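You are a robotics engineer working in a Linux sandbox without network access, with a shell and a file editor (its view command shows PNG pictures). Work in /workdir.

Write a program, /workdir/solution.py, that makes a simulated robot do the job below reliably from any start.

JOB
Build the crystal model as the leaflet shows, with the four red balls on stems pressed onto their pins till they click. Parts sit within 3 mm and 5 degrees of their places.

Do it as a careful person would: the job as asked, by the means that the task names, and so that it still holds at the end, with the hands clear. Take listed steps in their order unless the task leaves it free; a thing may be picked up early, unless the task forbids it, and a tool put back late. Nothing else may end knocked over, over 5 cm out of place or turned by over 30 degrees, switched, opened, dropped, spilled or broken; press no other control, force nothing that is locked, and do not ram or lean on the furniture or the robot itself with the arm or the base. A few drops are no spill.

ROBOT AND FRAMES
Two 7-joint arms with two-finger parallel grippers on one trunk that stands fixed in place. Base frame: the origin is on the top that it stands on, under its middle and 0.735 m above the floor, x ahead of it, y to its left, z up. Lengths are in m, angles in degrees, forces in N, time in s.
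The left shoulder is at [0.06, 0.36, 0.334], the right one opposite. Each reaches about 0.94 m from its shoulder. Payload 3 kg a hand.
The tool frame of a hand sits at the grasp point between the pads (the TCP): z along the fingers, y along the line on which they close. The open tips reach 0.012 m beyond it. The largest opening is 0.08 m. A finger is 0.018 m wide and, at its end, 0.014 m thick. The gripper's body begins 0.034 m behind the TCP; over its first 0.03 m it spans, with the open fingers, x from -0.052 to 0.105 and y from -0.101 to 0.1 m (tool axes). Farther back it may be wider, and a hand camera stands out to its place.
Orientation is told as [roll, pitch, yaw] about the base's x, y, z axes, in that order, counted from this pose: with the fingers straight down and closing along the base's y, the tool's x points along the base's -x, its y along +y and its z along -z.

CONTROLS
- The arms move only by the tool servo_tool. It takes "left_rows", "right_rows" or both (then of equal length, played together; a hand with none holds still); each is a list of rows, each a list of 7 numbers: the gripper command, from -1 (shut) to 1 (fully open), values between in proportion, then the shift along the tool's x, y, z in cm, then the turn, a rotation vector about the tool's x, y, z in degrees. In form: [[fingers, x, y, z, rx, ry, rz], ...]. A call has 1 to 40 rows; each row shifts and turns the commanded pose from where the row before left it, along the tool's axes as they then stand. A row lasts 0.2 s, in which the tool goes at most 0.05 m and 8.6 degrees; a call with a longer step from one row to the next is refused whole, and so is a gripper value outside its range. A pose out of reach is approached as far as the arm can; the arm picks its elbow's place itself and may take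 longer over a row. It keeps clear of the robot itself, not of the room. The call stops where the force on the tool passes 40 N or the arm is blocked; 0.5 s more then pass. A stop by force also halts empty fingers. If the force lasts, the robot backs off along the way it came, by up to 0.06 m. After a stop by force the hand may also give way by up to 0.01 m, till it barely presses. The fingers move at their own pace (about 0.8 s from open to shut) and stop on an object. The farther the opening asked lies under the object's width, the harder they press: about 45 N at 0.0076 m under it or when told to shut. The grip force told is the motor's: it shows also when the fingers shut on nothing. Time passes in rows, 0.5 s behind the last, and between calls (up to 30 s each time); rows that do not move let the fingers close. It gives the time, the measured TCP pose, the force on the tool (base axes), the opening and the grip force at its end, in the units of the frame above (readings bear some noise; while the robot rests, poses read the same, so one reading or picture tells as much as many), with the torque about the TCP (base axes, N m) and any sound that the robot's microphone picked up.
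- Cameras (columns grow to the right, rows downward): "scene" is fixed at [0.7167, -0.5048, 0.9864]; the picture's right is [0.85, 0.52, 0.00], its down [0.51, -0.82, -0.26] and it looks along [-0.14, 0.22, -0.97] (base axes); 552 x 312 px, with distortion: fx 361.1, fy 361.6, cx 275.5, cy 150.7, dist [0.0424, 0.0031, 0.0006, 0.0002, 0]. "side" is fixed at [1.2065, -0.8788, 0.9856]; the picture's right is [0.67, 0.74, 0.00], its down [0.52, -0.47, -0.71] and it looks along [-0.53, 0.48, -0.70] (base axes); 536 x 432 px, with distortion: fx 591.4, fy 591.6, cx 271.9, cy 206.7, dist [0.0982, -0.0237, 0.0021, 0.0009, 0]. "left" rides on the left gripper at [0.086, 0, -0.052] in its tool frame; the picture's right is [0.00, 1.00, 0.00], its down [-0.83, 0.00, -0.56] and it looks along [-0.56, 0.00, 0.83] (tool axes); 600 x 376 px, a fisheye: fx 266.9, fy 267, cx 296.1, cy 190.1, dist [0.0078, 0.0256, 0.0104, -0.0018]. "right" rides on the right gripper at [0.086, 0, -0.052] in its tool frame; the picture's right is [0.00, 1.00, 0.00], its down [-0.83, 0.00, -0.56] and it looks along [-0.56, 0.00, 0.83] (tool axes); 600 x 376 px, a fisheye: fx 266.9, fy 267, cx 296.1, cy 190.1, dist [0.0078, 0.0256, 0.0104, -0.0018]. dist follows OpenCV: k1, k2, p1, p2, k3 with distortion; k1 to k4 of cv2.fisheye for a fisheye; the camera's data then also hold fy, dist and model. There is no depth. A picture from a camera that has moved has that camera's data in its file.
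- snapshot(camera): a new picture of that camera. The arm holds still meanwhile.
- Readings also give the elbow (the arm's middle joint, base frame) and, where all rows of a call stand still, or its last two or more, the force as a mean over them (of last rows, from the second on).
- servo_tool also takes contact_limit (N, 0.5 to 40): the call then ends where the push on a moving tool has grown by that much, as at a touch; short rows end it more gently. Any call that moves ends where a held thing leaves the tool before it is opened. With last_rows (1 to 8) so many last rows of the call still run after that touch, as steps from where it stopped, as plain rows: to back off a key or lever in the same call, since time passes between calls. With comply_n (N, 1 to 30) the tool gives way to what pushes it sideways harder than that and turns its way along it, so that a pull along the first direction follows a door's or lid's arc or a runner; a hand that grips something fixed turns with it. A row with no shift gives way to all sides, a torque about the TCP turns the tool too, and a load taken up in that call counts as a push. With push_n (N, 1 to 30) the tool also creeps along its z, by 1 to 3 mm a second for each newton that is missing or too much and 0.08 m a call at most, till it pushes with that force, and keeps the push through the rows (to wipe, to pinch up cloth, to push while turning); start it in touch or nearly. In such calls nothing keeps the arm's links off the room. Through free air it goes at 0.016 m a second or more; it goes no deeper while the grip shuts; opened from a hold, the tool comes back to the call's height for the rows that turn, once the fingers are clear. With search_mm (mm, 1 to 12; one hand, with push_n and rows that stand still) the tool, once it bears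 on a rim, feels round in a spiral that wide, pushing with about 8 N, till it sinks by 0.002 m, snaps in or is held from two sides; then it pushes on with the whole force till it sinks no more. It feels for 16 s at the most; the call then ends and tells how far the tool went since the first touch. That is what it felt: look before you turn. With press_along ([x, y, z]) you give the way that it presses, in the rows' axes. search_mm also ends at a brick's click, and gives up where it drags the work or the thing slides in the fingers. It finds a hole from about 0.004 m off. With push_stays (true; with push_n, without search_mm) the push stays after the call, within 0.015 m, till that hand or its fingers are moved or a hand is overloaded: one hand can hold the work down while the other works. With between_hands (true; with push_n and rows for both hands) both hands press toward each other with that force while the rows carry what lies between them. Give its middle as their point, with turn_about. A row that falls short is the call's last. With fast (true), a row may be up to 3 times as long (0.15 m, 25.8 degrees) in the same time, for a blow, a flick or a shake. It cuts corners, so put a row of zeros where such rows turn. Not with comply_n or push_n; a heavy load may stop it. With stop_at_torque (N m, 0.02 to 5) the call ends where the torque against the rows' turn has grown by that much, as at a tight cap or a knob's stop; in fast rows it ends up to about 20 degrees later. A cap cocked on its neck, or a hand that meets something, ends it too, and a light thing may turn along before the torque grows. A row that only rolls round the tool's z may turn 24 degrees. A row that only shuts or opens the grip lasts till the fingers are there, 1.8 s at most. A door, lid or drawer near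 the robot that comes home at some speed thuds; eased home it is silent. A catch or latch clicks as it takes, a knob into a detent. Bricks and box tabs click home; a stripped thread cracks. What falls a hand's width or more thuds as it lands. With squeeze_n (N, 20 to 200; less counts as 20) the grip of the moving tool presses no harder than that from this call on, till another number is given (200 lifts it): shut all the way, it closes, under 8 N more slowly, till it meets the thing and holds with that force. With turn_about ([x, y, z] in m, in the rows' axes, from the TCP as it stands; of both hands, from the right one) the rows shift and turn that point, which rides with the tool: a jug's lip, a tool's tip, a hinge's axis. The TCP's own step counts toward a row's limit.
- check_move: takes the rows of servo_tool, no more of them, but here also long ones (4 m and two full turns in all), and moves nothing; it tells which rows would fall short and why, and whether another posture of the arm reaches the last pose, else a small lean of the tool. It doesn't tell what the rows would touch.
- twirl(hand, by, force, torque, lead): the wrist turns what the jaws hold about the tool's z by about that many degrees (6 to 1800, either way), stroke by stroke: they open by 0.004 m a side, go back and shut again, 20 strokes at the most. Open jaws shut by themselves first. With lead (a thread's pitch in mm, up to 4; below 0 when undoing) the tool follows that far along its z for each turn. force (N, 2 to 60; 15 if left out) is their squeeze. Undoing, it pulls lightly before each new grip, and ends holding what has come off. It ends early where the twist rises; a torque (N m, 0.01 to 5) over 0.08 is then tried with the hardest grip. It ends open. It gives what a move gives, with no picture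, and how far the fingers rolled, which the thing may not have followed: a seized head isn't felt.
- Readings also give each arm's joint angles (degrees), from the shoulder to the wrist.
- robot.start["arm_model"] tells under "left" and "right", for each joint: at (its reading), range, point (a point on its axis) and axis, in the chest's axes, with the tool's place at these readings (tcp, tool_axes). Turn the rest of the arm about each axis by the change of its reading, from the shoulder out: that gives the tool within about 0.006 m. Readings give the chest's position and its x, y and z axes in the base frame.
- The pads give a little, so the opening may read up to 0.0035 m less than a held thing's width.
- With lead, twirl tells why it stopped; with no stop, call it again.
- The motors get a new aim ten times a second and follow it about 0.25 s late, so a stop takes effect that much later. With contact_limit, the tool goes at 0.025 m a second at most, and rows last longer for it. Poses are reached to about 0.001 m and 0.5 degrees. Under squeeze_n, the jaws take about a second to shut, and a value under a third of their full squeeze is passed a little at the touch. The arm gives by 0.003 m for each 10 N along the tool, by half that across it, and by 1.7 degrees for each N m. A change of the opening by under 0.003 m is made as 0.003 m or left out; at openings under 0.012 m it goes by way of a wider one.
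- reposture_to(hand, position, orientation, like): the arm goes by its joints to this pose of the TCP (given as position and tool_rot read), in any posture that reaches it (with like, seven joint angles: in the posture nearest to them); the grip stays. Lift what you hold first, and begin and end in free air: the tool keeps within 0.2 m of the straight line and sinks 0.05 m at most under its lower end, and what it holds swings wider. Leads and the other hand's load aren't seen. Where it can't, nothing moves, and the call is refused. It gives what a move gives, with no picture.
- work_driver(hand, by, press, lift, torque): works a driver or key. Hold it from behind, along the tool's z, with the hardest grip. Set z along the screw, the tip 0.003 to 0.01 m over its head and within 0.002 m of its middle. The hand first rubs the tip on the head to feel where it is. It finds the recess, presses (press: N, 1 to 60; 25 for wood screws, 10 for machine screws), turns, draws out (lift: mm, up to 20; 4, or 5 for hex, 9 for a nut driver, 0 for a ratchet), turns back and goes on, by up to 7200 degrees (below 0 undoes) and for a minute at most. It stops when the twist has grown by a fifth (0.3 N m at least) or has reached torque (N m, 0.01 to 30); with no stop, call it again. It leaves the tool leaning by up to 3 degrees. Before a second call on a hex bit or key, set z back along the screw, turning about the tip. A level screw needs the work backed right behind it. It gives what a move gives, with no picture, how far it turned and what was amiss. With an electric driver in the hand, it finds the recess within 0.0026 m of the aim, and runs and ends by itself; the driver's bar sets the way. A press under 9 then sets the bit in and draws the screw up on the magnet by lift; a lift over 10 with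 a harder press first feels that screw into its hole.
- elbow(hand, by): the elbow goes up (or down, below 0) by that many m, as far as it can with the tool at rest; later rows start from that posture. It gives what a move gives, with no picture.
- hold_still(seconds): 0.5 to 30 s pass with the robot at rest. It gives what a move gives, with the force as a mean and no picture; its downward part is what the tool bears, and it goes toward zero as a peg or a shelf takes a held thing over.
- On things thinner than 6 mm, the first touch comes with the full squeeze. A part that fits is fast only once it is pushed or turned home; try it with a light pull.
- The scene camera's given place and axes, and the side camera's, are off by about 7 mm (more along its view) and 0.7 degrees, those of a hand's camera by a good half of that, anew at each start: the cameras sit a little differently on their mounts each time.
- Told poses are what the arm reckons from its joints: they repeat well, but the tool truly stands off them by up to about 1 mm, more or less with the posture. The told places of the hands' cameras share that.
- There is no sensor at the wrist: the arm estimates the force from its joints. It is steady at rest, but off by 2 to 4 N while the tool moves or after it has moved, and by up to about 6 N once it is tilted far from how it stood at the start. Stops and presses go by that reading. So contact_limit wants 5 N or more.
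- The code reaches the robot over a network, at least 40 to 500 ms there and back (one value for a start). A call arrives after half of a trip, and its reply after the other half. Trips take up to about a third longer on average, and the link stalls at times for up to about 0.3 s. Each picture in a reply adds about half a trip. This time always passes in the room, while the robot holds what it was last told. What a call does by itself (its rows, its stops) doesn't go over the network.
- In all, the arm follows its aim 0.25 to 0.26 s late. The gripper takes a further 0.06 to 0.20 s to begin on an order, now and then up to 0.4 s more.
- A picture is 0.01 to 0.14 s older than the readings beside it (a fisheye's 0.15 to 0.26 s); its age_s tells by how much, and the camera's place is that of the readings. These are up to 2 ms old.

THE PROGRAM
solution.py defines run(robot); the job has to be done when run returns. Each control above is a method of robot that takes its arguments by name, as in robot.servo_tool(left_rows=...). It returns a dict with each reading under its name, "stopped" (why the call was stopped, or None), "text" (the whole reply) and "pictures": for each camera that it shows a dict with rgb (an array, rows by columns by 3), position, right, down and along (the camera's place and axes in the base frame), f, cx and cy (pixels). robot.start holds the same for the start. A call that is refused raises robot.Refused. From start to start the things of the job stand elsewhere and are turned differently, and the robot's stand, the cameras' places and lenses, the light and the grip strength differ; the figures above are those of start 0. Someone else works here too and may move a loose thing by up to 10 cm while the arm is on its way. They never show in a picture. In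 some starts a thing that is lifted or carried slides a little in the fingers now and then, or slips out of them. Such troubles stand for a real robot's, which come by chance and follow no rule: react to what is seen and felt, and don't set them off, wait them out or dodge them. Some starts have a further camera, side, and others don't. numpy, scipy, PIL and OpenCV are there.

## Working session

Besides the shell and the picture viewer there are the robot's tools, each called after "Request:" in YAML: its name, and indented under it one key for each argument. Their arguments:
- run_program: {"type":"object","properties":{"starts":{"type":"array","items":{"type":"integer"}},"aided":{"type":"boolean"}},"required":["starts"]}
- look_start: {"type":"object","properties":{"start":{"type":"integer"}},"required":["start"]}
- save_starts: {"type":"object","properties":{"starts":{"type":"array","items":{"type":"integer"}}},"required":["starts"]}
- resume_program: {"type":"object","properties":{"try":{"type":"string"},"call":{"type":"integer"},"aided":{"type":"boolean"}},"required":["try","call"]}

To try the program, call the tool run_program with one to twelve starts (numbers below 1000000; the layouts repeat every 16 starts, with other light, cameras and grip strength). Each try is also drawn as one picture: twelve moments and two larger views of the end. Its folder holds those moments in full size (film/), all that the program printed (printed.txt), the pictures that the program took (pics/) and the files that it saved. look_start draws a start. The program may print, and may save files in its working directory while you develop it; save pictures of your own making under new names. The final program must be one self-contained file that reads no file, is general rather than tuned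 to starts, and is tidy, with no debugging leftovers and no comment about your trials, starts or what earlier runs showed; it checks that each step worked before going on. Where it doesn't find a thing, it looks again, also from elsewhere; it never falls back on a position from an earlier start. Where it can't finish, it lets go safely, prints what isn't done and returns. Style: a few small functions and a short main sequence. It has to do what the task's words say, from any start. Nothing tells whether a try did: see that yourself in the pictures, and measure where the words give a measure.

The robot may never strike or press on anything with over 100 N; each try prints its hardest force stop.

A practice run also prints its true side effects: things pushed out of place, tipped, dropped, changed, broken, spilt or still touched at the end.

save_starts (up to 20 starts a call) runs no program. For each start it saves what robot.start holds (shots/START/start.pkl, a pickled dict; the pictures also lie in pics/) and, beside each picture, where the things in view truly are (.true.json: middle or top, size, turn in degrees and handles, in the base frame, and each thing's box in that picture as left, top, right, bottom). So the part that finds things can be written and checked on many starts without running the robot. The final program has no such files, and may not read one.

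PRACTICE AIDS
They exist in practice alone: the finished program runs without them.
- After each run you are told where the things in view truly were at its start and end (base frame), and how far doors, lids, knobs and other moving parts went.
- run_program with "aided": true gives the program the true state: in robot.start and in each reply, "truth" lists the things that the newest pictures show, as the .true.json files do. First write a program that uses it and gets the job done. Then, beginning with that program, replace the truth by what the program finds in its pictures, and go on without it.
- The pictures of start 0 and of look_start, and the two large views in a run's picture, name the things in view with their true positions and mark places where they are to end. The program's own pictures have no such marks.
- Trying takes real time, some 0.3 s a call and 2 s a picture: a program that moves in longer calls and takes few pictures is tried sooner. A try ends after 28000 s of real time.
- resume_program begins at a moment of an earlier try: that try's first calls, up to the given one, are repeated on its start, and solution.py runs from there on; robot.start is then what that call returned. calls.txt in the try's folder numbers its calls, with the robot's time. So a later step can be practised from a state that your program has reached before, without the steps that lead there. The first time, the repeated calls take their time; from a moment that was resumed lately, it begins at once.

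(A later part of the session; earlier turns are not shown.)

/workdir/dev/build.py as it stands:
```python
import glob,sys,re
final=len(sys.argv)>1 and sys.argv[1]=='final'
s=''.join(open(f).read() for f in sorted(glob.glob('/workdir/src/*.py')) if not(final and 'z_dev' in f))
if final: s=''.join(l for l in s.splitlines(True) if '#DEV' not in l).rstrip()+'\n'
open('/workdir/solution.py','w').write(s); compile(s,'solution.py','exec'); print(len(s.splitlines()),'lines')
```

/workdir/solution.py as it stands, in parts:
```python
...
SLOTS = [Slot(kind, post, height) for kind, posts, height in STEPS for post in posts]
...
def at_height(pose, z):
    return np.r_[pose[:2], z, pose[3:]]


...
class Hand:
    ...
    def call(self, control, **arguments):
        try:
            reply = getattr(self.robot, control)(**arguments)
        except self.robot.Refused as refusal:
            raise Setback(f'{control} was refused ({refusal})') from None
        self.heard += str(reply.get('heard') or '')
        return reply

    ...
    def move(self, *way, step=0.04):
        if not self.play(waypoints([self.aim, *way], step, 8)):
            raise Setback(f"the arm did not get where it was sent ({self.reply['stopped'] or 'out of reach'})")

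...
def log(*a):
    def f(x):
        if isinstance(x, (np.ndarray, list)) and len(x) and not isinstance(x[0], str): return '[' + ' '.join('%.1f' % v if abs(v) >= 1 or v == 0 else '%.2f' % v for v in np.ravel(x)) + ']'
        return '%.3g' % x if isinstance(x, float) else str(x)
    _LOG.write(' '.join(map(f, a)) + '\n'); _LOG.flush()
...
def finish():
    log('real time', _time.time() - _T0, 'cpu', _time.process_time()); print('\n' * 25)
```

```bash
cd /workdir && cat > dev/topple_test.py <<'E'


_run, _S = run, dict(slot=-1)
def _fill(hand, scene, slot, attempt, _f=fill):
    _S['slot'] = SLOTS.index(slot)
    if _S['slot'] > 13: raise RuntimeError('enough')
    return _f(hand, scene, slot, attempt)
fill = _fill
def _measure(hand, _m=measure_grip):
    if _S['slot'] in _S['plan']:
        _S['plan'].remove(_S['slot']); rnd = _S['rnd']; a = rnd.uniform(0, 6.28)
        hand.move(hand.aim + [0.008 * np.cos(a), 0.008 * np.sin(a), 0, 0, rnd.uniform(-12, 12), rnd.choice([-10, 10])])
        hand.call('servo_tool', right_rows=[[(hand.grip.kind.width + 0.01) / 0.04 - 1, 0, 0, 0, 0, 0, 0]] * 5)
        log('  ! DROP', _S['slot'], hand.aim[:3] * 1000)
        hand.move(at_height(hand.aim, hand.aim[2] + 0.03))
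    return _m(hand)
measure_grip = _measure
def run(robot):
    rnd = _S['rnd'] = np.random.default_rng(int(robot.start['pictures']['right']['rgb'].sum()))
    _S['plan'] = [5, int(rnd.integers(6, 10)), int(rnd.integers(10, 14))]
    try: _run(robot)
    except RuntimeError: robot.snapshot(camera='scene'); finish()
E
python3 dev/build.py && cat dev/topple_test.py >> solution.py
```

```text
1422 lines
```

Request:
run_program:
  starts: [114,100,101,103,104,105]

```text
start 114: the program ran to its end; ended at 1138 s after 500 calls; force stops 0; side effects: cm centre on the floor; picture: runs/022_start114/film.png
truly, at the start (base frame, m): strontium ball middle [0.715, -0.335, 0.027], turned -1.0 degrees; spacer tube middle [0.187, -0.35, 0.044], turned 23.0 degrees; strontium ball middle [0.716, -0.263, 0.027], turned -1.0 degrees; strontium ball middle [0.787, -0.336, 0.027], turned -1.0 degrees; spacer tube middle [0.232, -0.331, 0.044], turned 23.0 degrees; strontium ball middle [0.788, -0.264, 0.027], turned -1.0 degrees; strontium ball middle [0.859, -0.336, 0.027], turned -1.0 degrees; spacer tube middle [0.322, -0.292, 0.044], turned 23.0 degrees; strontium ball middle [0.86, -0.264, 0.027], turned -1.0 degrees; strontium ball middle [0.931, -0.337, 0.027], turned -1.0 degrees; spacer tube middle [0.367, -0.273, 0.044], turned 23.0 degrees; strontium ball middle [0.932, -0.265, 0.027], turned -1.0 degrees; oxygen ball middle [0.717, -0.191, 0.022], turned -1.0 degrees; oxygen ball middle [0.789, -0.192, 0.022], turned -1.0 degrees; titanium ball middle [0.277, -0.311, 0.049], turned 23.0 degrees; oxygen stem middle [0.159, -0.275, 0.053], turned 113.0 degrees
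truly, at the end (base frame, m): 
Setback: the green ball is not in the fingers.
Setback: the green ball is not in the fingers.
Setback: the hand touched something on its way to the green ball.
Setback: the blue ball is not in the fingers.
Setback: the blue ball is no longer where it was.
Setback: the blue ball is not in the fingers.
Setback: the blue ball has to be gripped another way.
Setback: the blue ball is not in the fingers.
Setback: no blue ball is where the hand can take it.
Setback: no blue ball is where the hand can take it.
Setback: no blue ball is where the hand can take it.
Not done, since no blue ball is where the hand can take it. Still to go on: blue ball, red ball on a stem, red ball on a stem, red ball on a stem, red ball on a stem, spacer tube, spacer tube, spacer tube, spacer tube, red ball, green ball, green ball, green ball, green ball

start 100: the program ran to its end; ended at 810 s after 387 calls; force stops 0; side effects: none; picture: runs/022_start100/film.png
truly, at the start (base frame, m): strontium ball middle [0.705, -0.329, 0.027], turned -3.0 degrees; spacer tube middle [0.204, -0.291, 0.044], turned -8.0 degrees; strontium ball middle [0.709, -0.257, 0.027], turned -3.0 degrees; strontium ball middle [0.777, -0.332, 0.027], turned -3.0 degrees; spacer tube middle [0.252, -0.298, 0.044], turned -8.0 degrees; strontium ball middle [0.781, -0.261, 0.027], turned -3.0 degrees; strontium ball middle [0.849, -0.336, 0.027], turned -3.0 degrees; spacer tube middle [0.349, -0.311, 0.044], turned -8.0 degrees; strontium ball middle [0.853, -0.264, 0.027], turned -3.0 degrees; strontium ball middle [0.921, -0.34, 0.027], turned -3.0 degrees; spacer tube middle [0.398, -0.318, 0.044], turned -8.0 degrees; strontium ball middle [0.925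, -0.268, 0.027], turned -3.0 degrees; oxygen ball middle [0.713, -0.185, 0.022], turned -3.0 degrees; oxygen ball middle [0.785, -0.189, 0.022], turned -3.0 degrees; titanium ball middle [0.301, -0.305, 0.049], turned -8.0 degrees; oxygen stem middle [0.218, -0.212, 0.053], turned 82.0 degrees
truly, at the end (base frame, m): strontium ball middle [0.496, -0.185, 0.041], turned 26.0 degrees; spacer tube middle [0.204, -0.291, 0.044], turned -8.0 degrees; strontium ball middle [0.606, -0.184, 0.041], turned 19.0 degrees; strontium ball middle [0.495, -0.294, 0.041], turned 8.0 degrees; spacer tube middle [0.252, -0.298, 0.044], turned -8.0 degrees; strontium ball middle [0.605, -0.294, 0.041], turned 19.0 degrees; strontium ball middle [0.849, -0.336, 0.027], turned -3.0 degrees; spacer tube middle [0.746, -0.259, 0.044], turned -165.0 degrees; strontium ball middle [0.853, -0.264, 0.027], turned -3.0 degrees; strontium ball middle [0.921, -0.34, 0.027], turned -3.0 degrees; spacer tube middle [0.71, -0.219, 0.044], turned -48.0 degrees; strontium ball middle [0.925, -0.268, 0.027], turned -3.0 degrees; oxygen ball middle [0.549, -0.24, 0.041], turned 14.0 degrees; oxygen ball middle [0.785, -0.189, 0.022], turned -3.0 degrees; titanium ball middle [0.32, -0.274, 0.026], turned -23.0 degrees; oxygen stem middle [0.218, -0.212, 0.053], turned 82.0 degrees
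Setback: the blue ball is not in the fingers.
Setback: the spacer tube is not in the fingers.
Setback: the hand touched something on its way to the blue ball.
Setback: the hand touched something on its way to the blue ball.
Setback: the hand touched something on its way to the blue ball.
Setback: the hand touched something on its way to the blue ball.
Setback: the hand touched something on its way to the blue ball.
Setback: the hand touched something on its way to the blue ball.
Not done, since the hand touched something on its way to the blue ball. Still to go on: blue ball, red ball on a stem, red ball on a stem, red ball on a stem, red ball on a stem, spacer tube, spacer tube, spacer tube, spacer tube, red ball, green ball, green ball, green ball, green ball

start 101: the program ran to its end; ended at 903 s after 429 calls; force stops 0; side effects: none; picture: runs/022_start101/film.png
truly, at the start (base frame, m): strontium ball middle [0.713, -0.361, 0.027], turned -6.0 degrees; spacer tube middle [0.168, -0.361, 0.044], turned 1.0 degrees; strontium ball middle [0.721, -0.29, 0.027], turned -6.0 degrees; strontium ball middle [0.785, -0.369, 0.027], turned -6.0 degrees; spacer tube middle [0.217, -0.36, 0.044], turned 1.0 degrees; strontium ball middle [0.793, -0.297, 0.027], turned -6.0 degrees; strontium ball middle [0.856, -0.377, 0.027], turned -6.0 degrees; spacer tube middle [0.315, -0.358, 0.044], turned 1.0 degrees; strontium ball middle [0.864, -0.305, 0.027], turned -6.0 degrees; strontium ball middle [0.928, -0.384, 0.027], turned -6.0 degrees; spacer tube middle [0.364, -0.357, 0.044], turned 1.0 degrees; strontium ball middle [0.936, -0.313, 0.027], turned -6.0 degrees; oxygen ball middle [0.729, -0.218, 0.022], turned -6.0 degrees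; oxygen ball middle [0.8, -0.226, 0.022], turned -6.0 degrees; titanium ball middle [0.266, -0.359, 0.049], turned 1.0 degrees; oxygen stem middle [0.17, -0.28, 0.053], turned 91.0 degrees
truly, at the end (base frame, m): strontium ball middle [0.495, -0.185, 0.041], turned 7.0 degrees; spacer tube middle [0.495, -0.296, 0.096], turned -87.0 degrees; strontium ball middle [0.605, -0.185, 0.041], turned 3.0 degrees; strontium ball middle [0.495, -0.295, 0.041], turned 9.0 degrees; spacer tube middle [0.605, -0.185, 0.096], turned 48.0 degrees; strontium ball middle [0.606, -0.295, 0.041], turned 3.0 degrees; strontium ball middle [0.856, -0.377, 0.027], turned -6.0 degrees; spacer tube middle [0.494, -0.185, 0.096], turned 5.0 degrees; strontium ball middle [0.864, -0.305, 0.027], turned -6.0 degrees; strontium ball middle [0.928, -0.384, 0.027], turned -6.0 degrees; spacer tube middle [0.605, -0.295, 0.096], turned 118.0 degrees; strontium ball middle [0.936, -0.313, 0.027], turned -6.0 degrees; oxygen ball middle [0.55, -0.24, 0.041], turned 11.0 degrees; oxygen ball middle [0.8, -0.226, 0.022], turned -6.0 degrees; titanium ball middle [0.55, -0.241, 0.096], turned 73.0 degrees; oxygen stem middle [0.55, -0.295, 0.067], turned -50.0 degrees
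Setback: the blue ball is not in the fingers.
Setback: the red ball on a stem is not in the fingers.
Setback: the spacer tube is not in the fingers.

start 103: the program ran to its end; ended at 1361 s after 615 calls; force stops 0; side effects: none; picture: runs/022_start103/film.png
truly, at the start (base frame, m): strontium ball middle [0.72, -0.294, 0.027], turned -2.0 degrees; spacer tube middle [0.168, -0.322, 0.044], turned -6.0 degrees; strontium ball middle [0.723, -0.222, 0.027], turned -2.0 degrees; strontium ball middle [0.792, -0.296, 0.027], turned -2.0 degrees; spacer tube middle [0.217, -0.326, 0.044], turned -6.0 degrees; strontium ball middle [0.795, -0.224, 0.027], turned -2.0 degrees; strontium ball middle [0.864, -0.298, 0.027], turned -2.0 degrees; spacer tube middle [0.315, -0.336, 0.044], turned -6.0 degrees; strontium ball middle [0.867, -0.226, 0.027], turned -2.0 degrees; strontium ball middle [0.936, -0.301, 0.027], turned -2.0 degrees; spacer tube middle [0.363, -0.34, 0.044], turned -6.0 degrees; strontium ball middle [0.939, -0.229, 0.027], turned -2.0 degrees; oxygen ball middle [0.725, -0.15, 0.022], turned -2.0 degrees; oxygen ball middle [0.797, -0.152, 0.022], turned -2.0 degrees; titanium ball middle [0.266, -0.331, 0.049], turned -6.0 degrees; oxygen stem middle [0.179, -0.242, 0.053], turned 84.0 degrees
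truly, at the end (base frame, m): strontium ball middle [0.495, -0.185, 0.041], turned 5.0 degrees; spacer tube middle [0.496, -0.295, 0.096], turned -115.0 degrees; strontium ball middle [0.605, -0.185, 0.041], turned 16.0 degrees; strontium ball middle [0.496, -0.294, 0.041], turned 7.0 degrees; spacer tube middle [0.605, -0.185, 0.096], turned 44.0 degrees; strontium ball middle [0.606, -0.295, 0.041], turned 18.0 degrees; strontium ball middle [0.864, -0.298, 0.027], turned -2.0 degrees; spacer tube middle [0.495, -0.184, 0.096], turned 5.0 degrees; strontium ball middle [0.867, -0.226, 0.027], turned -2.0 degrees; strontium ball middle [0.936, -0.301, 0.027], turned -2.0 degrees; spacer tube middle [0.455, -0.361, 0.007], turned 2.0 degrees; strontium ball middle [0.939, -0.229, 0.027], turned -2.0 degrees; oxygen ball middle [0.55, -0.239, 0.041], turned 12.0 degrees; oxygen ball middle [0.797, -0.152, 0.022], turned -2.0 degrees; titanium ball middle [0.551, -0.239, 0.096], turned 76.0 degrees; oxygen stem middle [0.605, -0.24, 0.067], turned 40.0 degrees
Setback: the blue ball is not in the fingers.
Setback: the red ball on a stem is not in the fingers.
Setback: the red ball on a stem has to be gripped another way.
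Setback: the spacer tube is not in the fingers.
Setback: no spacer tube is where the hand can take it.
Setback: no spacer tube is where the hand can take it.
Setback: no spacer tube is where the hand can take it.
Setback: no spacer tube is where the hand can take it.
Setback: no spacer tube is where the hand can take it.
Setback: no spacer tube is where the hand can take it.
Setback: no spacer tube is where the hand can take it.
Setback: no spacer tube is where the hand can take it.
Not done, since no spacer tube is where the hand can take it. Still to go on: spacer tube, red ball, green ball, green ball, green ball, green ball

start 104: the program ran to its end; ended at 1107 s after 547 calls; force stops 0; side effects: none; picture: runs/022_start104/film.png
truly, at the start (base frame, m): strontium ball middle [0.722, -0.36, 0.027], turned 11.0 degrees; spacer tube middle [0.219, -0.245, 0.044], turned 6.0 degrees; strontium ball middle [0.708, -0.29, 0.027], turned 11.0 degrees; strontium ball middle [0.792, -0.346, 0.027], turned 11.0 degrees; spacer tube middle [0.268, -0.241, 0.044], turned 6.0 degrees; strontium ball middle [0.778, -0.276, 0.027], turned 11.0 degrees; strontium ball middle [0.863, -0.332, 0.027], turned 11.0 degrees; spacer tube middle [0.365, -0.231, 0.044], turned 6.0 degrees; strontium ball middle [0.849, -0.262, 0.027], turned 11.0 degrees; strontium ball middle [0.934, -0.318, 0.027], turned 11.0 degrees; spacer tube middle [0.414, -0.227, 0.044], turned 6.0 degrees; strontium ball middle [0.919, -0.247, 0.027], turned 11.0 degrees; oxygen ball middle [0.694, -0.219, 0.022], turned 11.0 degrees; oxygen ball middle [0.764, -0.205, 0.022], turned 11.0 degrees; titanium ball middle [0.316, -0.236, 0.049], turned 6.0 degrees; oxygen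 stem middle [0.214, -0.166, 0.053], turned 96.0 degrees
truly, at the end (base frame, m): strontium ball middle [0.495, -0.185, 0.041], turned 27.0 degrees; spacer tube middle [0.219, -0.245, 0.044], turned 6.0 degrees; strontium ball middle [0.605, -0.184, 0.041], turned 20.0 degrees; strontium ball middle [0.605, -0.295, 0.041], turned 26.0 degrees; spacer tube middle [0.268, -0.241, 0.044], turned 6.0 degrees; strontium ball middle [0.496, -0.295, 0.041], turned 20.0 degrees; strontium ball middle [0.863, -0.332, 0.027], turned 11.0 degrees; spacer tube middle [0.365, -0.231, 0.044], turned 6.0 degrees; strontium ball middle [0.849, -0.262, 0.027], turned 11.0 degrees; strontium ball middle [0.934, -0.318, 0.027], turned 11.0 degrees; spacer tube middle [0.414, -0.227, 0.044], turned 6.0 degrees; strontium ball middle [0.919, -0.247, 0.027], turned 11.0 degrees; oxygen ball middle [0.551, -0.24, 0.041], turned -17.0 degrees; oxygen ball middle [0.764, -0.205, 0.022], turned 11.0 degrees; titanium ball middle [0.55, -0.24, 0.096], turned -157.0 degrees; oxygen stem middle [0.605, -0.24, 0.067], turned 74.0 degrees
Setback: the blue ball is not in the fingers.
Setback: the blue ball did not go on its post.
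Setback: the red ball on a stem is not in the fingers.
Setback: no red ball on a stem is where the hand can take it.
Setback: no red ball on a stem is where the hand can take it.
Setback: no red ball on a stem is where the hand can take it.
Setback: no red ball on a stem is where the hand can take it.
Setback: no red ball on a stem is where the hand can take it.
Setback: no red ball on a stem is where the hand can take it.
Setback: no red ball on a stem is where the hand can take it.
Setback: no red ball on a stem is where the hand can take it.
Not done, since no red ball on a stem is where the hand can take it. Still to go on: red ball on a stem, spacer tube, spacer tube, spacer tube, spacer tube, red ball, green ball, green ball, green ball, green ball

start 105: the program ran to its end; ended at 1545 s after 710 calls; force stops 0; side effects: none; picture: runs/022_start105/film.png
truly, at the start (base frame, m): strontium ball middle [0.722, -0.396, 0.027], turned 4.0 degrees; spacer tube middle [0.176, -0.263, 0.044], turned -24.0 degrees; strontium ball middle [0.717, -0.324, 0.027], turned 4.0 degrees; strontium ball middle [0.793, -0.391, 0.027], turned 4.0 degrees; spacer tube middle [0.221, -0.283, 0.044], turned -24.0 degrees; strontium ball middle [0.789, -0.32, 0.027], turned 4.0 degrees; strontium ball middle [0.865, -0.387, 0.027], turned 4.0 degrees; spacer tube middle [0.31, -0.322, 0.044], turned -24.0 degrees; strontium ball middle [0.86, -0.315, 0.027], turned 4.0 degrees; strontium ball middle [0.937, -0.382, 0.027], turned 4.0 degrees; spacer tube middle [0.355, -0.342, 0.044], turned -24.0 degrees; strontium ball middle [0.932, -0.31, 0.027], turned 4.0 degrees; oxygen ball middle [0.712, -0.253, 0.022], turned 4.0 degrees; oxygen ball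 middle [0.784, -0.248, 0.022], turned 4.0 degrees; titanium ball middle [0.266, -0.302, 0.049], turned -24.0 degrees; oxygen stem middle [0.211, -0.191, 0.053], turned 66.0 degrees
truly, at the end (base frame, m): strontium ball middle [0.606, -0.184, 0.041], turned 23.0 degrees; spacer tube middle [0.606, -0.295, 0.096], turned 67.0 degrees; strontium ball middle [0.495, -0.185, 0.041], turned 16.0 degrees; strontium ball middle [0.605, -0.294, 0.041], turned 23.0 degrees; spacer tube middle [0.495, -0.295, 0.096], turned -93.0 degrees; strontium ball middle [0.495, -0.295, 0.041], turned 16.0 degrees; strontium ball middle [0.865, -0.387, 0.027], turned 4.0 degrees; spacer tube middle [0.495, -0.185, 0.096], turned -32.0 degrees; strontium ball middle [0.86, -0.315, 0.027], turned 4.0 degrees; strontium ball middle [0.937, -0.382, 0.027], turned 4.0 degrees; spacer tube middle [0.606, -0.184, 0.096], turned -26.0 degrees; strontium ball middle [0.932, -0.31, 0.027], turned 4.0 degrees; oxygen ball middle [0.712, -0.253, 0.022], turned 4.0 degrees; oxygen ball middle [0.551, -0.24, 0.041], turned 43.0 degrees; titanium ball middle [0.551, -0.239, 0.096], turned 91.0 degrees; oxygen stem middle [0.55, -0.295, 0.067], turned -154.0 degrees
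Setback: the blue ball is not in the fingers.
Setback: the blue ball is not in the fingers.
Setback: the blue ball is not in the fingers.
Setback: the red ball on a stem is not in the fingers.
Setback: the red ball on a stem has to be gripped another way.
Setback: the base plate is no longer where it was.
Setback: the base plate is no longer where it was.
Setback: the spacer tube is not in the fingers.
```

```bash
cd /workdir && python3 dev/build.py && python3 dev/anom.py 022 114 100 | cut -c1-190
```

```text
1422 lines
===== 022_start100 slots 6 real time 1.34e+03 cpu 189 | , red ball on a stem, red ball on a stem, spacer tube, spacer tube, spacer tube, spacer tube, red ball, green ball, green ball, green 
5 blue t=219  blue ball [300.1 -304.4 81.0] [28.0 20.0 0.0] short 0 
   #16 ! DROP 5 [308.5 -304.3 140.9]
   #16 ! setback: Setback the blue ball is not in the fingers
   #16 ! survey 5 14 False
   #16 ! aside spacer tube [397.7 -318.1 66.0]
   #18 ! parking 5.26 [709.7 -219.8 67.4] [-77.9 0.59 -0.35] [-0.00 -0.00 1.00]
   #18 ! aside spacer tube [349.2 -311.3 66.0]
   #20 ! parking 6.07 [743.0 -258.5 66.7] [-81.6 10.9 0.16] [0.00 0.00 1.00]
   #20 move [743.0 -258.5 91.7] [-81.6 10.9 0.16]  stopped in row 28 the held thing left the tool thud [1.7 0.80 1.5] [9.7 31.4 -4.6 90.7 15.6 59.3 79.3]
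   #20 ! setback: Setback the spacer tube is not in the fingers
   #20 ! survey 5 14 False
   #21 ! setback: Setback the hand touched something on its way to the blue ball
   #21 ! survey 5 14 False
   #22 ! setback: Setback the hand touched something on its way to the blue ball
   #22 ! survey 5 14 False
   #23 ! setback: Setback the hand touched something on its way to the blue ball
   #23 ! survey 5 14 False
   #24 ! setback: Setback the hand touched something on its way to the blue ball
   #24 ! survey 5 14 False
   #25 ! setback: Setback the hand touched something on its way to the blue ball
   #25 ! survey 5 14 False
   #26 ! setback: Setback the hand touched something on its way to the blue ball
===== 022_start114 slots 6 real time 1.74e+03 cpu 232 | , red ball on a stem, red ball on a stem, spacer tube, spacer tube, spacer tube, spacer tube, red ball, green ball, green ball, green 
1 green t=106  green ball [714.8 -337.6 27.0] [47.0 -0.0 0.0] short 0 
   #5 move [495.6 -186.0 208.9] [59.8 -0.05 0.20]  stopped in row 5 the held thing left the tool; thud [0.60 2.1 -1.6] [3.2 25.8 -1.2 101.4 0.60 52.8 -45.1]
   #5 ! setback: Setback the green ball is not in the fingers
   #5 ! survey 1 18 False
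3 green t=256  green ball [787.8 -266.8 27.0] [52.3 -0.0 0.0] short 0 
   #13 move [495.3 -295.8 208.6] [59.8 0.08 -0.11]  stopped in row 4 the held thing left the tool; None [0.90 0.0 -0.30] [4.5 41.8 4.0 77.8 -3.1 60.6 -43.0]
   #13 ! setback: Setback the green ball is not in the fingers
   #13 ! survey 3 16 False
4 green t=370  green ball [672.1 -299.7 19.0] [20.6 10.0 0.00] short 0 
   #17 move [673.7 -297.9 19.0] [20.6 10.0 0.00]  stopped in row 10 the force on the tool change None [0.10 1.3 2.2] [5.3 43.5 1.1 101.2 -4.6 45.3 -10.8]
   #17 ! setback: Setback the hand touched something on its way to the green ball
   #17 ! survey 4 15 False
5 blue t=483  blue ball [276.9 -312.1 81.0] [42.5 30.0 -0.00] short 0 
   #21 ! DROP 5 [279.3 -303.9 141.2]
   #21 ! setback: Setback the blue ball is not in the fingers
   #21 ! survey 5 14 False
   #21 ! aside red ball on a stem [274.7 -225.9 82.0]
   #23 ! parking 5.21 [716.0 -229.2 81.5] [-78.8 0.19 -14.6] [-0.00 -0.00 1.00]
   #23 ! aside red ball on a stem [216.3 -250.4 82.0]
   #25 ! parking 6.49 [751.7 -268.1 83.5] [-82.3 42.3 0.22] [0.00 0.00 1.00]
   #25 ! nearby 0.148 0.25
   #25 hover [5.2 -4.9 0.00] share 0.25
   #26 ! setback: Setback the blue ball is no longer where it was
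   #26 ! survey 5 14 False
   #27 ! setback: Setback the blue ball is not in the fingers
   #27 ! survey 5 14 False
   #27 ! aside spacer tube [231.8 -331.4 66.0]
   #29 ! parking 9.35 [751.5 -302.7 65.4] [-85.2 39.4 -0.01] [-0.00 -0.00 1.00]
   #31 ! parking 124 [840.8 -366.5 29.6] [121.6 30.2 0.0] [0.53 -0.85 0.00]
   #31 ! setback: Setback the blue ball has to be gripped another way
   #31 ! survey 5 14 False
   #31 hover [-1.1 2.6 0.01] share 0.469
   #32 move [839.2 -358.2 89.9] [108.9 -13.6 0.09]  stopped in row 3 the held thing left the tool; None [3.2 0.20 1.8] [-4.7 67.6 4.3 46.0 9.1 71.8 -115.1]
   #32 ! setback: Setback the blue ball is not in the fingers
   #32 ! survey 5 13 False
   #32 ! setback: Setback no blue ball is where the hand can take it
   #32 ! survey 5 13 False
   #32 ! setback: Setback no blue ball is where the hand can take it
   #32 ! survey 5 13 False
   #32 ! setback: Setback no blue ball is where the hand can take it
```

```bash
cd /workdir && grep -n -A7 'plan blue' runs/022_start100/log.txt | grep -v -e 'elbow' -e '#' -e '^--' -e plate -e filled | cut -c1-210 | sed -n 6,30p; grep 'blue ball \[' runs/022_start100/log.txt | grep -v plan; echo;  grep -v -e '^   green' -e '^   red' -e '^     red' -e '^   tube' -e elbow -e '^plate' -e filled -e '#' runs/022_start114/log.txt | awk '/DROP/{f=1} f' | cut -c1-200 | head -60
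python3 - <<'E'
import cv2,numpy as np
ims=[cv2.resize(cv2.imread(f'/workdir/runs/022_start{s}/o{n:03d}.jpg'),None,fx=.6,fy=.6) for s,n in((100,21),(100,24),(114,26),(114,27),(114,30),(114,32))]
cv2.imwrite('/workdir/tmp/m.png',np.vstack([np.hstack(ims[i:i+2]) for i in(0,2,4)]))
E
```

```text
124-  ! setback: Setback the blue ball is not in the fingers
149:  plan blue ball [334.7 -309.5 33.9] [81.0 -28.5 14.4] short 5.46 cost 26.6 room 4.65 [-0.08 -0.96 0.28]
150:  plan blue ball [334.7 -309.5 33.9] [76.2 -21.7 28.7] short 8.19 cost 36.3 room 3.14 [-0.08 -0.96 0.28]
151:  plan blue ball [334.7 -309.5 33.9] [85.2 16.0 0.00] short 0 cost 51.1 room 5.31 [-0.08 -0.96 0.28]
152:  plan blue ball [334.7 -309.5 33.9] [76.2 -21.7 28.7] short 10 cost 51.7 room 4.63 [-0.08 -0.96 0.28]
153:  plan blue ball [334.7 -309.5 33.9] [76.2 -26.7 28.7] short 10 cost 52.7 room 4.06 [-0.08 -0.96 0.28]
154:  plan blue ball [334.7 -309.5 33.9] [85.2 16.0 0.00] short 2.73 cost 52.7 room 5.56 [-0.08 -0.96 0.28]
155:  plan blue ball [334.7 -309.5 33.9] [76.2 -29.7 28.7] short 10 cost 53.5 room 3.65 [-0.08 -0.96 0.28]
156:  plan blue ball [334.7 -309.5 33.9] [81.0 -3.5 14.4] short 2.73 cost 54.5 room 4.34 [-0.08 -0.96 0.28]
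157:  plan blue ball [334.7 -309.5 33.9] [81.0 -8.5 14.4] short 2.73 cost 54.8 room 4.21 [-0.08 -0.96 0.28]
158:  plan blue ball [334.7 -309.5 33.9] [81.0 -3.5 14.4] short 5.46 cost 54.9 room 6.98 [-0.08 -0.96 0.28]
159:  plan blue ball [334.7 -309.5 33.9] [81.0 -8.5 14.4] short 5.46 cost 55 room 6.82 [-0.08 -0.96 0.28]
160:  plan blue ball [334.7 -309.5 33.9] [81.0 -13.5 14.4] short 2.73 cost 55.3 room 3.94 [-0.08 -0.96 0.28]
161:  plan blue ball [334.7 -309.5 33.9] [81.0 -13.5 14.4] short 5.46 cost 55.3 room 6.51 [-0.08 -0.96 0.28]
162:  plan blue ball [334.7 -309.5 33.9] [81.0 6.5 14.4] short 2.73 cost 55.5 room 4.18 [-0.08 -0.96 0.28]
163:  plan blue ball [334.7 -309.5 33.9] [81.0 6.5 14.4] short 5.46 cost 55.7 room 6.81 [-0.08 -0.96 0.28]
164:  plan blue ball [334.7 -309.5 33.9] [81.0 -18.5 14.4] short 5.46 cost 55.9 room 6.04 [-0.08 -0.96 0.28]
165:  plan blue ball [334.7 -309.5 33.9] [81.0 -18.5 14.4] short 2.73 cost 56.1 room 3.53 [-0.08 -0.96 0.28]
166:  plan blue ball [334.7 -309.5 33.9] [85.2 16.0 0.00] short 5.46 cost 56.4 room 5.81 [-0.08 -0.96 0.28]
167:  plan blue ball [334.7 -309.5 33.9] [81.0 -23.5 14.4] short 5.46 cost 56.8 room 5.42 [-0.08 -0.96 0.28]
168:  plan blue ball [334.7 -309.5 33.9] [81.0 16.5 14.4] short 5.46 cost 57.6 room 6.01 [-0.08 -0.96 0.28]
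169:  plan blue ball [334.7 -309.5 33.9] [81.0 16.5 14.4] short 2.73 cost 57.9 room 3.47 [-0.08 -0.96 0.28]
170:  plan blue ball [334.7 -309.5 33.9] [81.0 -3.5 14.4] short 8.19 cost 60.4 room 9.62 [-0.08 -0.96 0.28]
171:  plan blue ball [334.7 -309.5 33.9] [81.0 -8.5 14.4] short 8.19 cost 60.4 room 9.44 [-0.08 -0.96 0.28]
172:  plan blue ball [334.7 -309.5 33.9] [81.0 -13.5 14.4] short 8.19 cost 60.5 room 9.08 [-0.08 -0.96 0.28]
   blue ball [300.1 -304.4 49.3] [0.0 0.0 1.0]
   blue ball [337.3 -279.3 25.3] [-0.08 -0.96 0.28]
   blue ball [335.7 -279.2 25.4] [-0.12 -0.96 0.26]
   blue ball [335.5 -279.2 25.3] [-0.12 -0.96 0.26]
   blue ball [335.8 -279.1 25.4] [-0.11 -0.96 0.26]
   blue ball [335.5 -279.1 25.4] [-0.12 -0.96 0.26]
   blue ball [335.7 -279.1 25.4] [-0.12 -0.96 0.26]
   blue ball [310.0 -270.0 25.3] [-0.48 -0.82 0.30]

  ! DROP 5 [279.3 -303.9 141.2]
  ! setback: Setback the blue ball is not in the fingers
   blue ball [220.7 -274.2 25.5] [0.61 0.74 0.28]
  ! survey 5 14 False
  plan blue ball [239.5 -250.9 33.8] [50.6 33.5 -0.00] short 0 cost 8.16 room 10.5 [0.61 0.74 0.28]
  plan blue ball [239.5 -250.9 33.8] [50.6 33.5 -0.00] short 2.73 cost 10 room 12.8 [0.61 0.74 0.28]
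  plan blue ball [239.5 -250.9 33.8] [46.3 33.0 -14.4] short 0 cost 11.7 room 6.37 [0.61 0.74 0.28]
  plan blue ball [239.5 -250.9 33.8] [55.0 33.0 14.4] short 0 cost 11.7 room 6.37 [0.61 0.74 0.28]
  plan blue ball [239.5 -250.9 33.8] [46.3 33.0 -14.4] short 2.73 cost 12 room 9.1 [0.61 0.74 0.28]
  plan blue ball [239.5 -250.9 33.8] [55.0 33.0 14.4] short 2.73 cost 12.1 room 9.1 [0.61 0.74 0.28]
  plan blue ball [239.5 -250.9 33.8] [55.0 23.0 14.4] short 0 cost 12.4 room 6.91 [0.61 0.74 0.28]
  plan blue ball [239.5 -250.9 33.8] [50.6 33.5 -0.00] short 5.46 cost 14 room 15.1 [0.61 0.74 0.28]
  plan blue ball [239.5 -250.9 33.8] [55.0 23.0 14.4] short 2.73 cost 14.3 room 9.64 [0.61 0.74 0.28]
  plan blue ball [239.5 -250.9 33.8] [46.3 33.0 -14.4] short 5.46 cost 16.7 room 11.6 [0.61 0.74 0.28]
  plan blue ball [239.5 -250.9 33.8] [55.0 33.0 14.4] short 5.46 cost 16.7 room 11.8 [0.61 0.74 0.28]
  plan blue ball [239.5 -250.9 33.8] [55.0 23.0 14.4] short 5.46 cost 19.9 room 12.1 [0.61 0.74 0.28]
  plan blue ball [239.5 -250.9 33.8] [50.6 33.5 -0.00] short 8.19 cost 21 room 17.3 [0.61 0.74 0.28]
  plan blue ball [239.5 -250.9 33.8] [59.9 21.1 28.6] short 5.46 cost 24.2 room 5.31 [0.61 0.74 0.28]
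  plan blue ball [239.5 -250.9 33.8] [46.3 33.0 -14.4] short 8.19 cost 24.2 room 13.9 [0.61 0.74 0.28]
  plan blue ball [239.5 -250.9 33.8] [55.0 33.0 14.4] short 8.19 cost 24.2 room 14.6 [0.61 0.74 0.28]
  plan blue ball [239.5 -250.9 33.8] [41.3 21.1 -28.6] short 5.46 cost 28.4 room 3.03 [0.61 0.74 0.28]
  plan blue ball [239.5 -250.9 33.8] [55.0 23.0 14.4] short 8.19 cost 28.9 room 12 [0.61 0.74 0.28]
  plan blue ball [239.5 -250.9 33.8] [59.9 21.1 28.6] short 8.19 cost 29.9 room 8.04 [0.61 0.74 0.28]
  plan blue ball [239.5 -250.9 33.8] [41.3 21.1 -28.6] short 8.19 cost 36.4 room 3.31 [0.61 0.74 0.28]
  plan blue ball [239.5 -250.9 33.8] [50.6 33.5 -0.00] short 10 cost 38 room 18.9 [0.61 0.74 0.28]
  plan blue ball [239.5 -250.9 33.8] [46.3 33.0 -14.4] short 10 cost 42.1 room 15.3 [0.61 0.74 0.28]
  plan blue ball [239.5 -250.9 33.8] [55.0 33.0 14.4] short 10 cost 42.2 room 16.4 [0.61 0.74 0.28]
  plan blue ball [239.5 -250.9 33.8] [59.9 21.1 28.6] short 10 cost 47.7 room 9.86 [0.61 0.74 0.28]
  plan blue ball [239.5 -250.9 33.8] [41.3 31.1 -28.6] short 10 cost 52.4 room 4.55 [0.61 0.74 0.28]
  plan blue ball [239.5 -250.9 33.8] [59.9 31.1 28.6] short 10 cost 52.4 room 4.55 [0.61 0.74 0.28]
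  plan blue ball [239.5 -250.9 33.8] [41.3 21.1 -28.6] short 10 cost 54.4 room 3.52 [0.61 0.74 0.28]
  plan blue ball [239.5 -250.9 33.8] [59.9 11.1 28.6] short 2.73 cost 95.1 room 5.16 [0.61 0.74 0.28]
  plan blue ball [239.5 -250.9 33.8] [59.9 11.1 28.6] short 5.46 cost 96.1 room 7.89 [0.61 0.74 0.28]
  plan blue ball [239.5 -250.9 33.8] [59.9 11.1 28.6] short 8.19 cost 102 room 10.6 [0.61 0.74 0.28]
  plan blue ball [239.5 -250.9 33.8] [55.0 23.0 14.4] short 10 cost 118 room 11.9 [0.61 0.74 0.28]
  plan blue ball [239.5 -250.9 33.8] [59.9 11.1 28.6] short 10 cost 119 room 11.5 [0.61 0.74 0.28]
  ! aside red ball on a stem [274.7 -225.9 82.0]
  plan red ball on a stem [274.7 -225.9 82.0] [-28.0 -0.00 -15.0] short 0 cost 15.9 room 3.18 
    drift [3.6 2.3]
    hover [0.95 0.07 -0.01] share 0.937 q [32.1 -22.7 3.6 173.2 -7.9 43.1 69.7]
    shut [-0.29 -0.25 0.08] [0.20 1.5 -0.60] drift [5.1 1.6]
    grip [-0.47 0.30 -0.59] axis [0.43 0.01 -0.00] share 0.783 gap 28.8
  ! parking 5.21 [716.0 -229.2 81.5] [-78.8 0.19 -14.6] [-0.00 -0.00 1.00]
  ! aside red ball on a stem [216.3 -250.4 82.0]
  plan red ball on a stem [216.3 -250.4 82.0] [50.0 42.0 0.0] short 3.01 cost 12.1 room 15.2 
    drift [2.5 0.11]
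    hover [0.14 0.11 -0.00] share 0.979 q [38.6 -12.1 2.5 165.0 -6.3 68.6 -4.7]
    shut [0.57 0.24 2.5] [1.4 0.80 0.30] drift [2.4 0.34]
    grip [0.46 0.47 2.4] axis [0.00 -0.00 0.00] share 0.833 gap 29.2
  ! parking 6.49 [751.7 -268.1 83.5] [-82.3 42.3 0.22] [0.00 0.00 1.00]
  plan blue ball [239.5 -250.9 33.8] [46.3 33.0 -14.4] short 5.46 cost 23.2 room 3.62 [0.61 0.74 0.28]
    drift [1.5 0.10]
  ! nearby 0.148 0.25
    hover [5.2 -4.9 0.00] share 0.25 q [42.7 -6.4 -1.5 168.2 -18.8 52.5 15.3]
  ! setback: Setback the blue ball is no longer where it was
   blue ball [230.9 -285.0 25.4] [0.76 0.58 0.27]
  ! survey 5 14 False
  plan blue ball [255.1 -266.6 34.0] [28.3 21.7 -28.7] short 5.46 cost 24.7 room 5.01 [0.76 0.58 0.27]
  plan blue ball [255.1 -266.6 34.0] [28.3 21.7 -28.7] short 5.46 cost 24.7 room 5.01 [0.76 0.58 0.27]
    drift [4.8 0.53]
```

View /workdir/tmp/m.png

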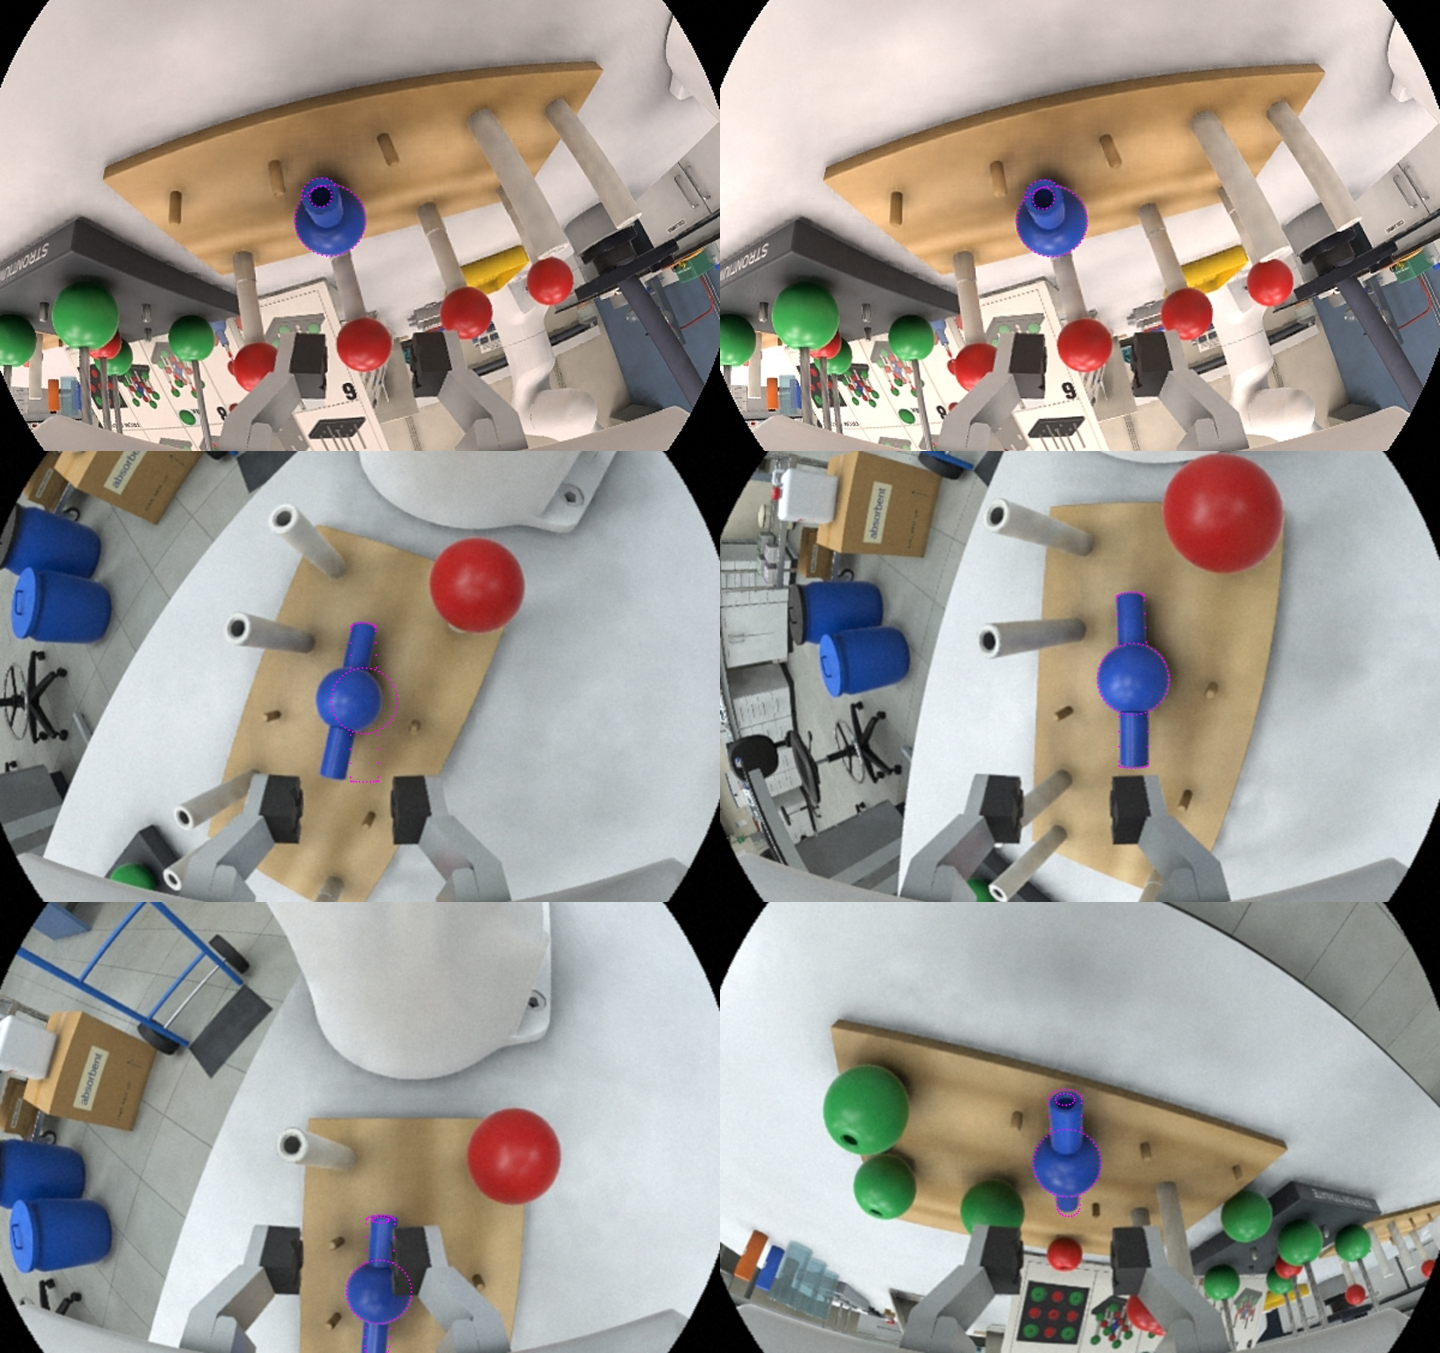

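```bash
cd /workdir && awk '/DROP/{f=1} f' runs/022_start100/log.txt | grep -B5 'touched' | grep -v -e '#' -e '^--' -e elbow -e touched| cut -c1-250 | sed 's/stopped in row .* (right hand): the force on the tool changed//' | head -20; echo; awk '/DROP/{f=1} f' runs/022_start114/log.txt | grep -v -e '^   green' -e '^   red' -e '^     red' -e '^   tube' -e elbow -e '^plate' -e filled -e '#' | awk '/no longer/{f=1} f' | awk '/^  plan/{p=$0; next} {if(p)print p; p=""; print}' | cut -c1-200 | head -50
```

```text
    drift [5.1 0.10]
    redrift [5.1 0.24] [-0.21 0.85 -0.30]
    hover [-0.42 -0.25 -0.01] share 0.838 q [4.6 -6.2 -5.1 168.6 53.8 39.5 -124.6]
    move [331.6 -309.6 39.3] [79.2 -29.5 14.5] miss [0.51 -0.50 3.6] [0.03 -0.22 0.12]  None [1.1 -0.30 1.2] [1.1 8.9 0.20 163.6 67.7 35.0 -139.5]
    drift [5.8 0.54]
    redrift [5.8 0.44] [0.04 0.07 -0.56]
    hover [-0.48 0.86 -0.00] share 0.757 q [4.8 -5.8 -5.8 168.4 53.8 40.0 -125.4]
    move [331.4 -308.5 39.0] [79.2 -29.7 14.5] miss [0.52 0.21 5.1] [-0.15 -0.12 0.01]  None [3.4 0.50 2.1] [0.70 8.6 1.0 163.8 68.2 34.9 -139.5]
    drift [5.7 0.40]
    redrift [5.7 0.31] [0.11 -0.11 -0.74]
    hover [-0.52 0.24 0.00] share 0.811 q [4.8 -5.8 -5.7 168.4 53.8 39.7 -125.2]
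    move [331.7 -309.1 39.0] [79.3 -29.6 14.5] miss [0.53 0.25 4.6] [0.10 -0.03 -0.04]  None [2.2 1.4 1.9] [0.80 8.7 0.90 163.7 67.7 34.7 -139.3]
    drift [5.7 0.76]
    redrift [5.7 0.59] [0.49 -0.41 -0.91]
    hover [-0.29 0.53 0.01] share 0.784 q [4.8 -5.7 -5.7 168.4 54.1 39.7 -125.5]
    move [331.6 -308.7 38.9] [79.2 -29.6 14.5] miss [0.68 0.46 5.0] [-0.31 -0.09 -0.15]  None [3.1 -0.50 2.3] [1.0 8.6 0.80 163.8 68.4 34.7 -139.5]
    drift [2.7 0.39]
    hover [-0.28 0.41 -0.00] share 0.857 q [-0.20 -2.1 -2.7 162.5 38.3 50.1 -104.7]
    move [331.7 -308.9 43.6] [74.6 -22.9 28.9] miss [0.66 -0.75 4.7] [-0.22 0.19 -0.09]  None [1.1 -1.2 1.8] [0.40 10.4 -1.1 159.7 46.6 42.5 -113.0]
    drift [3.3 0.95]

  ! setback: Setback the blue ball is no longer where it was
   blue ball [230.9 -285.0 25.4] [0.76 0.58 0.27]
  ! survey 5 14 False
  plan blue ball [255.1 -266.6 34.0] [28.3 21.7 -28.7] short 5.46 cost 24.7 room 5.01 [0.76 0.58 0.27]
    drift [4.8 0.53]
    redrift [4.8 0.57] [-0.47 -0.14 -0.16]
    hover [0.43 0.03 -0.00] share 0.807 q [34.5 -7.6 4.8 169.9 -28.0 50.1 40.8]
  ! setback: Setback the blue ball is not in the fingers
   blue ball [242.1 -297.0 25.0] [-0.90 -0.37 0.23]
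  ! survey 5 14 False
  plan blue ball [213.6 -308.6 32.0] [18.7 43.8 14.6] short 10 cost 123 room 9.9 [-0.90 -0.37 0.23]
  ! aside spacer tube [231.8 -331.4 66.0]
  plan spacer tube [231.8 -331.4 66.0] [39.5 39.0 -0.00] short 0 cost 8.68 room 11 
    drift [2.4 0.99]
    hover [0.35 0.17 0.00] share 0.891 q [18.3 -15.3 2.4 171.7 -12.9 61.7 -9.0]
    shut [1.1 -0.42 -0.16] [2.0 3.4 0.40] drift [2.1 0.21]
    grip [0.87 0.04 -0.11] axis [0.05 -0.34 0.04] share 0.75 gap 13.1
  ! parking 9.35 [751.5 -302.7 65.4] [-85.2 39.4 -0.01] [-0.00 -0.00 1.00]
  plan blue ball [213.6 -308.6 32.0] [25.8 43.8 -14.6] short 2.73 cost 96.4 room 7.06 [-0.90 -0.37 0.23]
    drift [2.2 0.13]
    hover [0.52 0.22 -0.00] share 0.471 q [25.4 -2.9 2.2 168.4 -10.7 59.7 16.9]
    shut [-1.9 0.63 1.6] [1.0 2.0 -1.2] drift [1.4 1.3]
    grip [-2.1 0.33 1.7] axis [0.35 -0.05 -0.60] share 0.474 gap 12.4
  setting inf 0 0
  ! parking 124 [840.8 -366.5 29.6] [121.6 30.2 0.0] [0.53 -0.85 0.00]
  ! setback: Setback the blue ball has to be gripped another way
   blue ball [830.0 -331.4 24.5] [-0.32 0.94 0.06]
  ! survey 5 14 False
  plan blue ball [840.4 -361.2 22.2] [108.9 -13.5 0.00] short 8.19 cost 64.5 room 5.1 [0.32 -0.94 -0.06]
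    route 176 0
    drift [3.7 1.6]
    hover [-1.1 2.6 0.01] share 0.469 q [-4.6 68.3 3.7 44.8 9.7 72.5 -115.4]
    shut [2.2 -0.07 7.4] [1.3 0.70 0.70] drift [4.0 1.1]
    move [839.2 -358.2 89.9] [108.9 -13.6 0.09] miss [-0.57 0.34 0.22] [0.00 -0.09 0.01] stopped in row 3 (right hand): the held thing left the tool; None [3.2 0.20 1.8] [-4.7 67.6 4.3 46.0 9.1 71.8 -
    move [838.6 -357.9 90.1] [108.9 -13.7 0.10] miss [0.0 0.0 -0.20] [0.0 0.0 0.0] None thud, thud, thud, thud [3.2 0.20 1.7] [-4.7 67.7 4.3 46.0 9.1 71.8 -115.1]
  ! setback: Setback the blue ball is not in the fingers
  ! survey 5 13 False
  ! setback: Setback no blue ball is where the hand can take it
  ! survey 5 13 False
  ! setback: Setback no blue ball is where the hand can take it
  ! survey 5 13 False
  ! setback: Setback no blue ball is where the hand can take it
real time 1.74e+03 cpu 232
```

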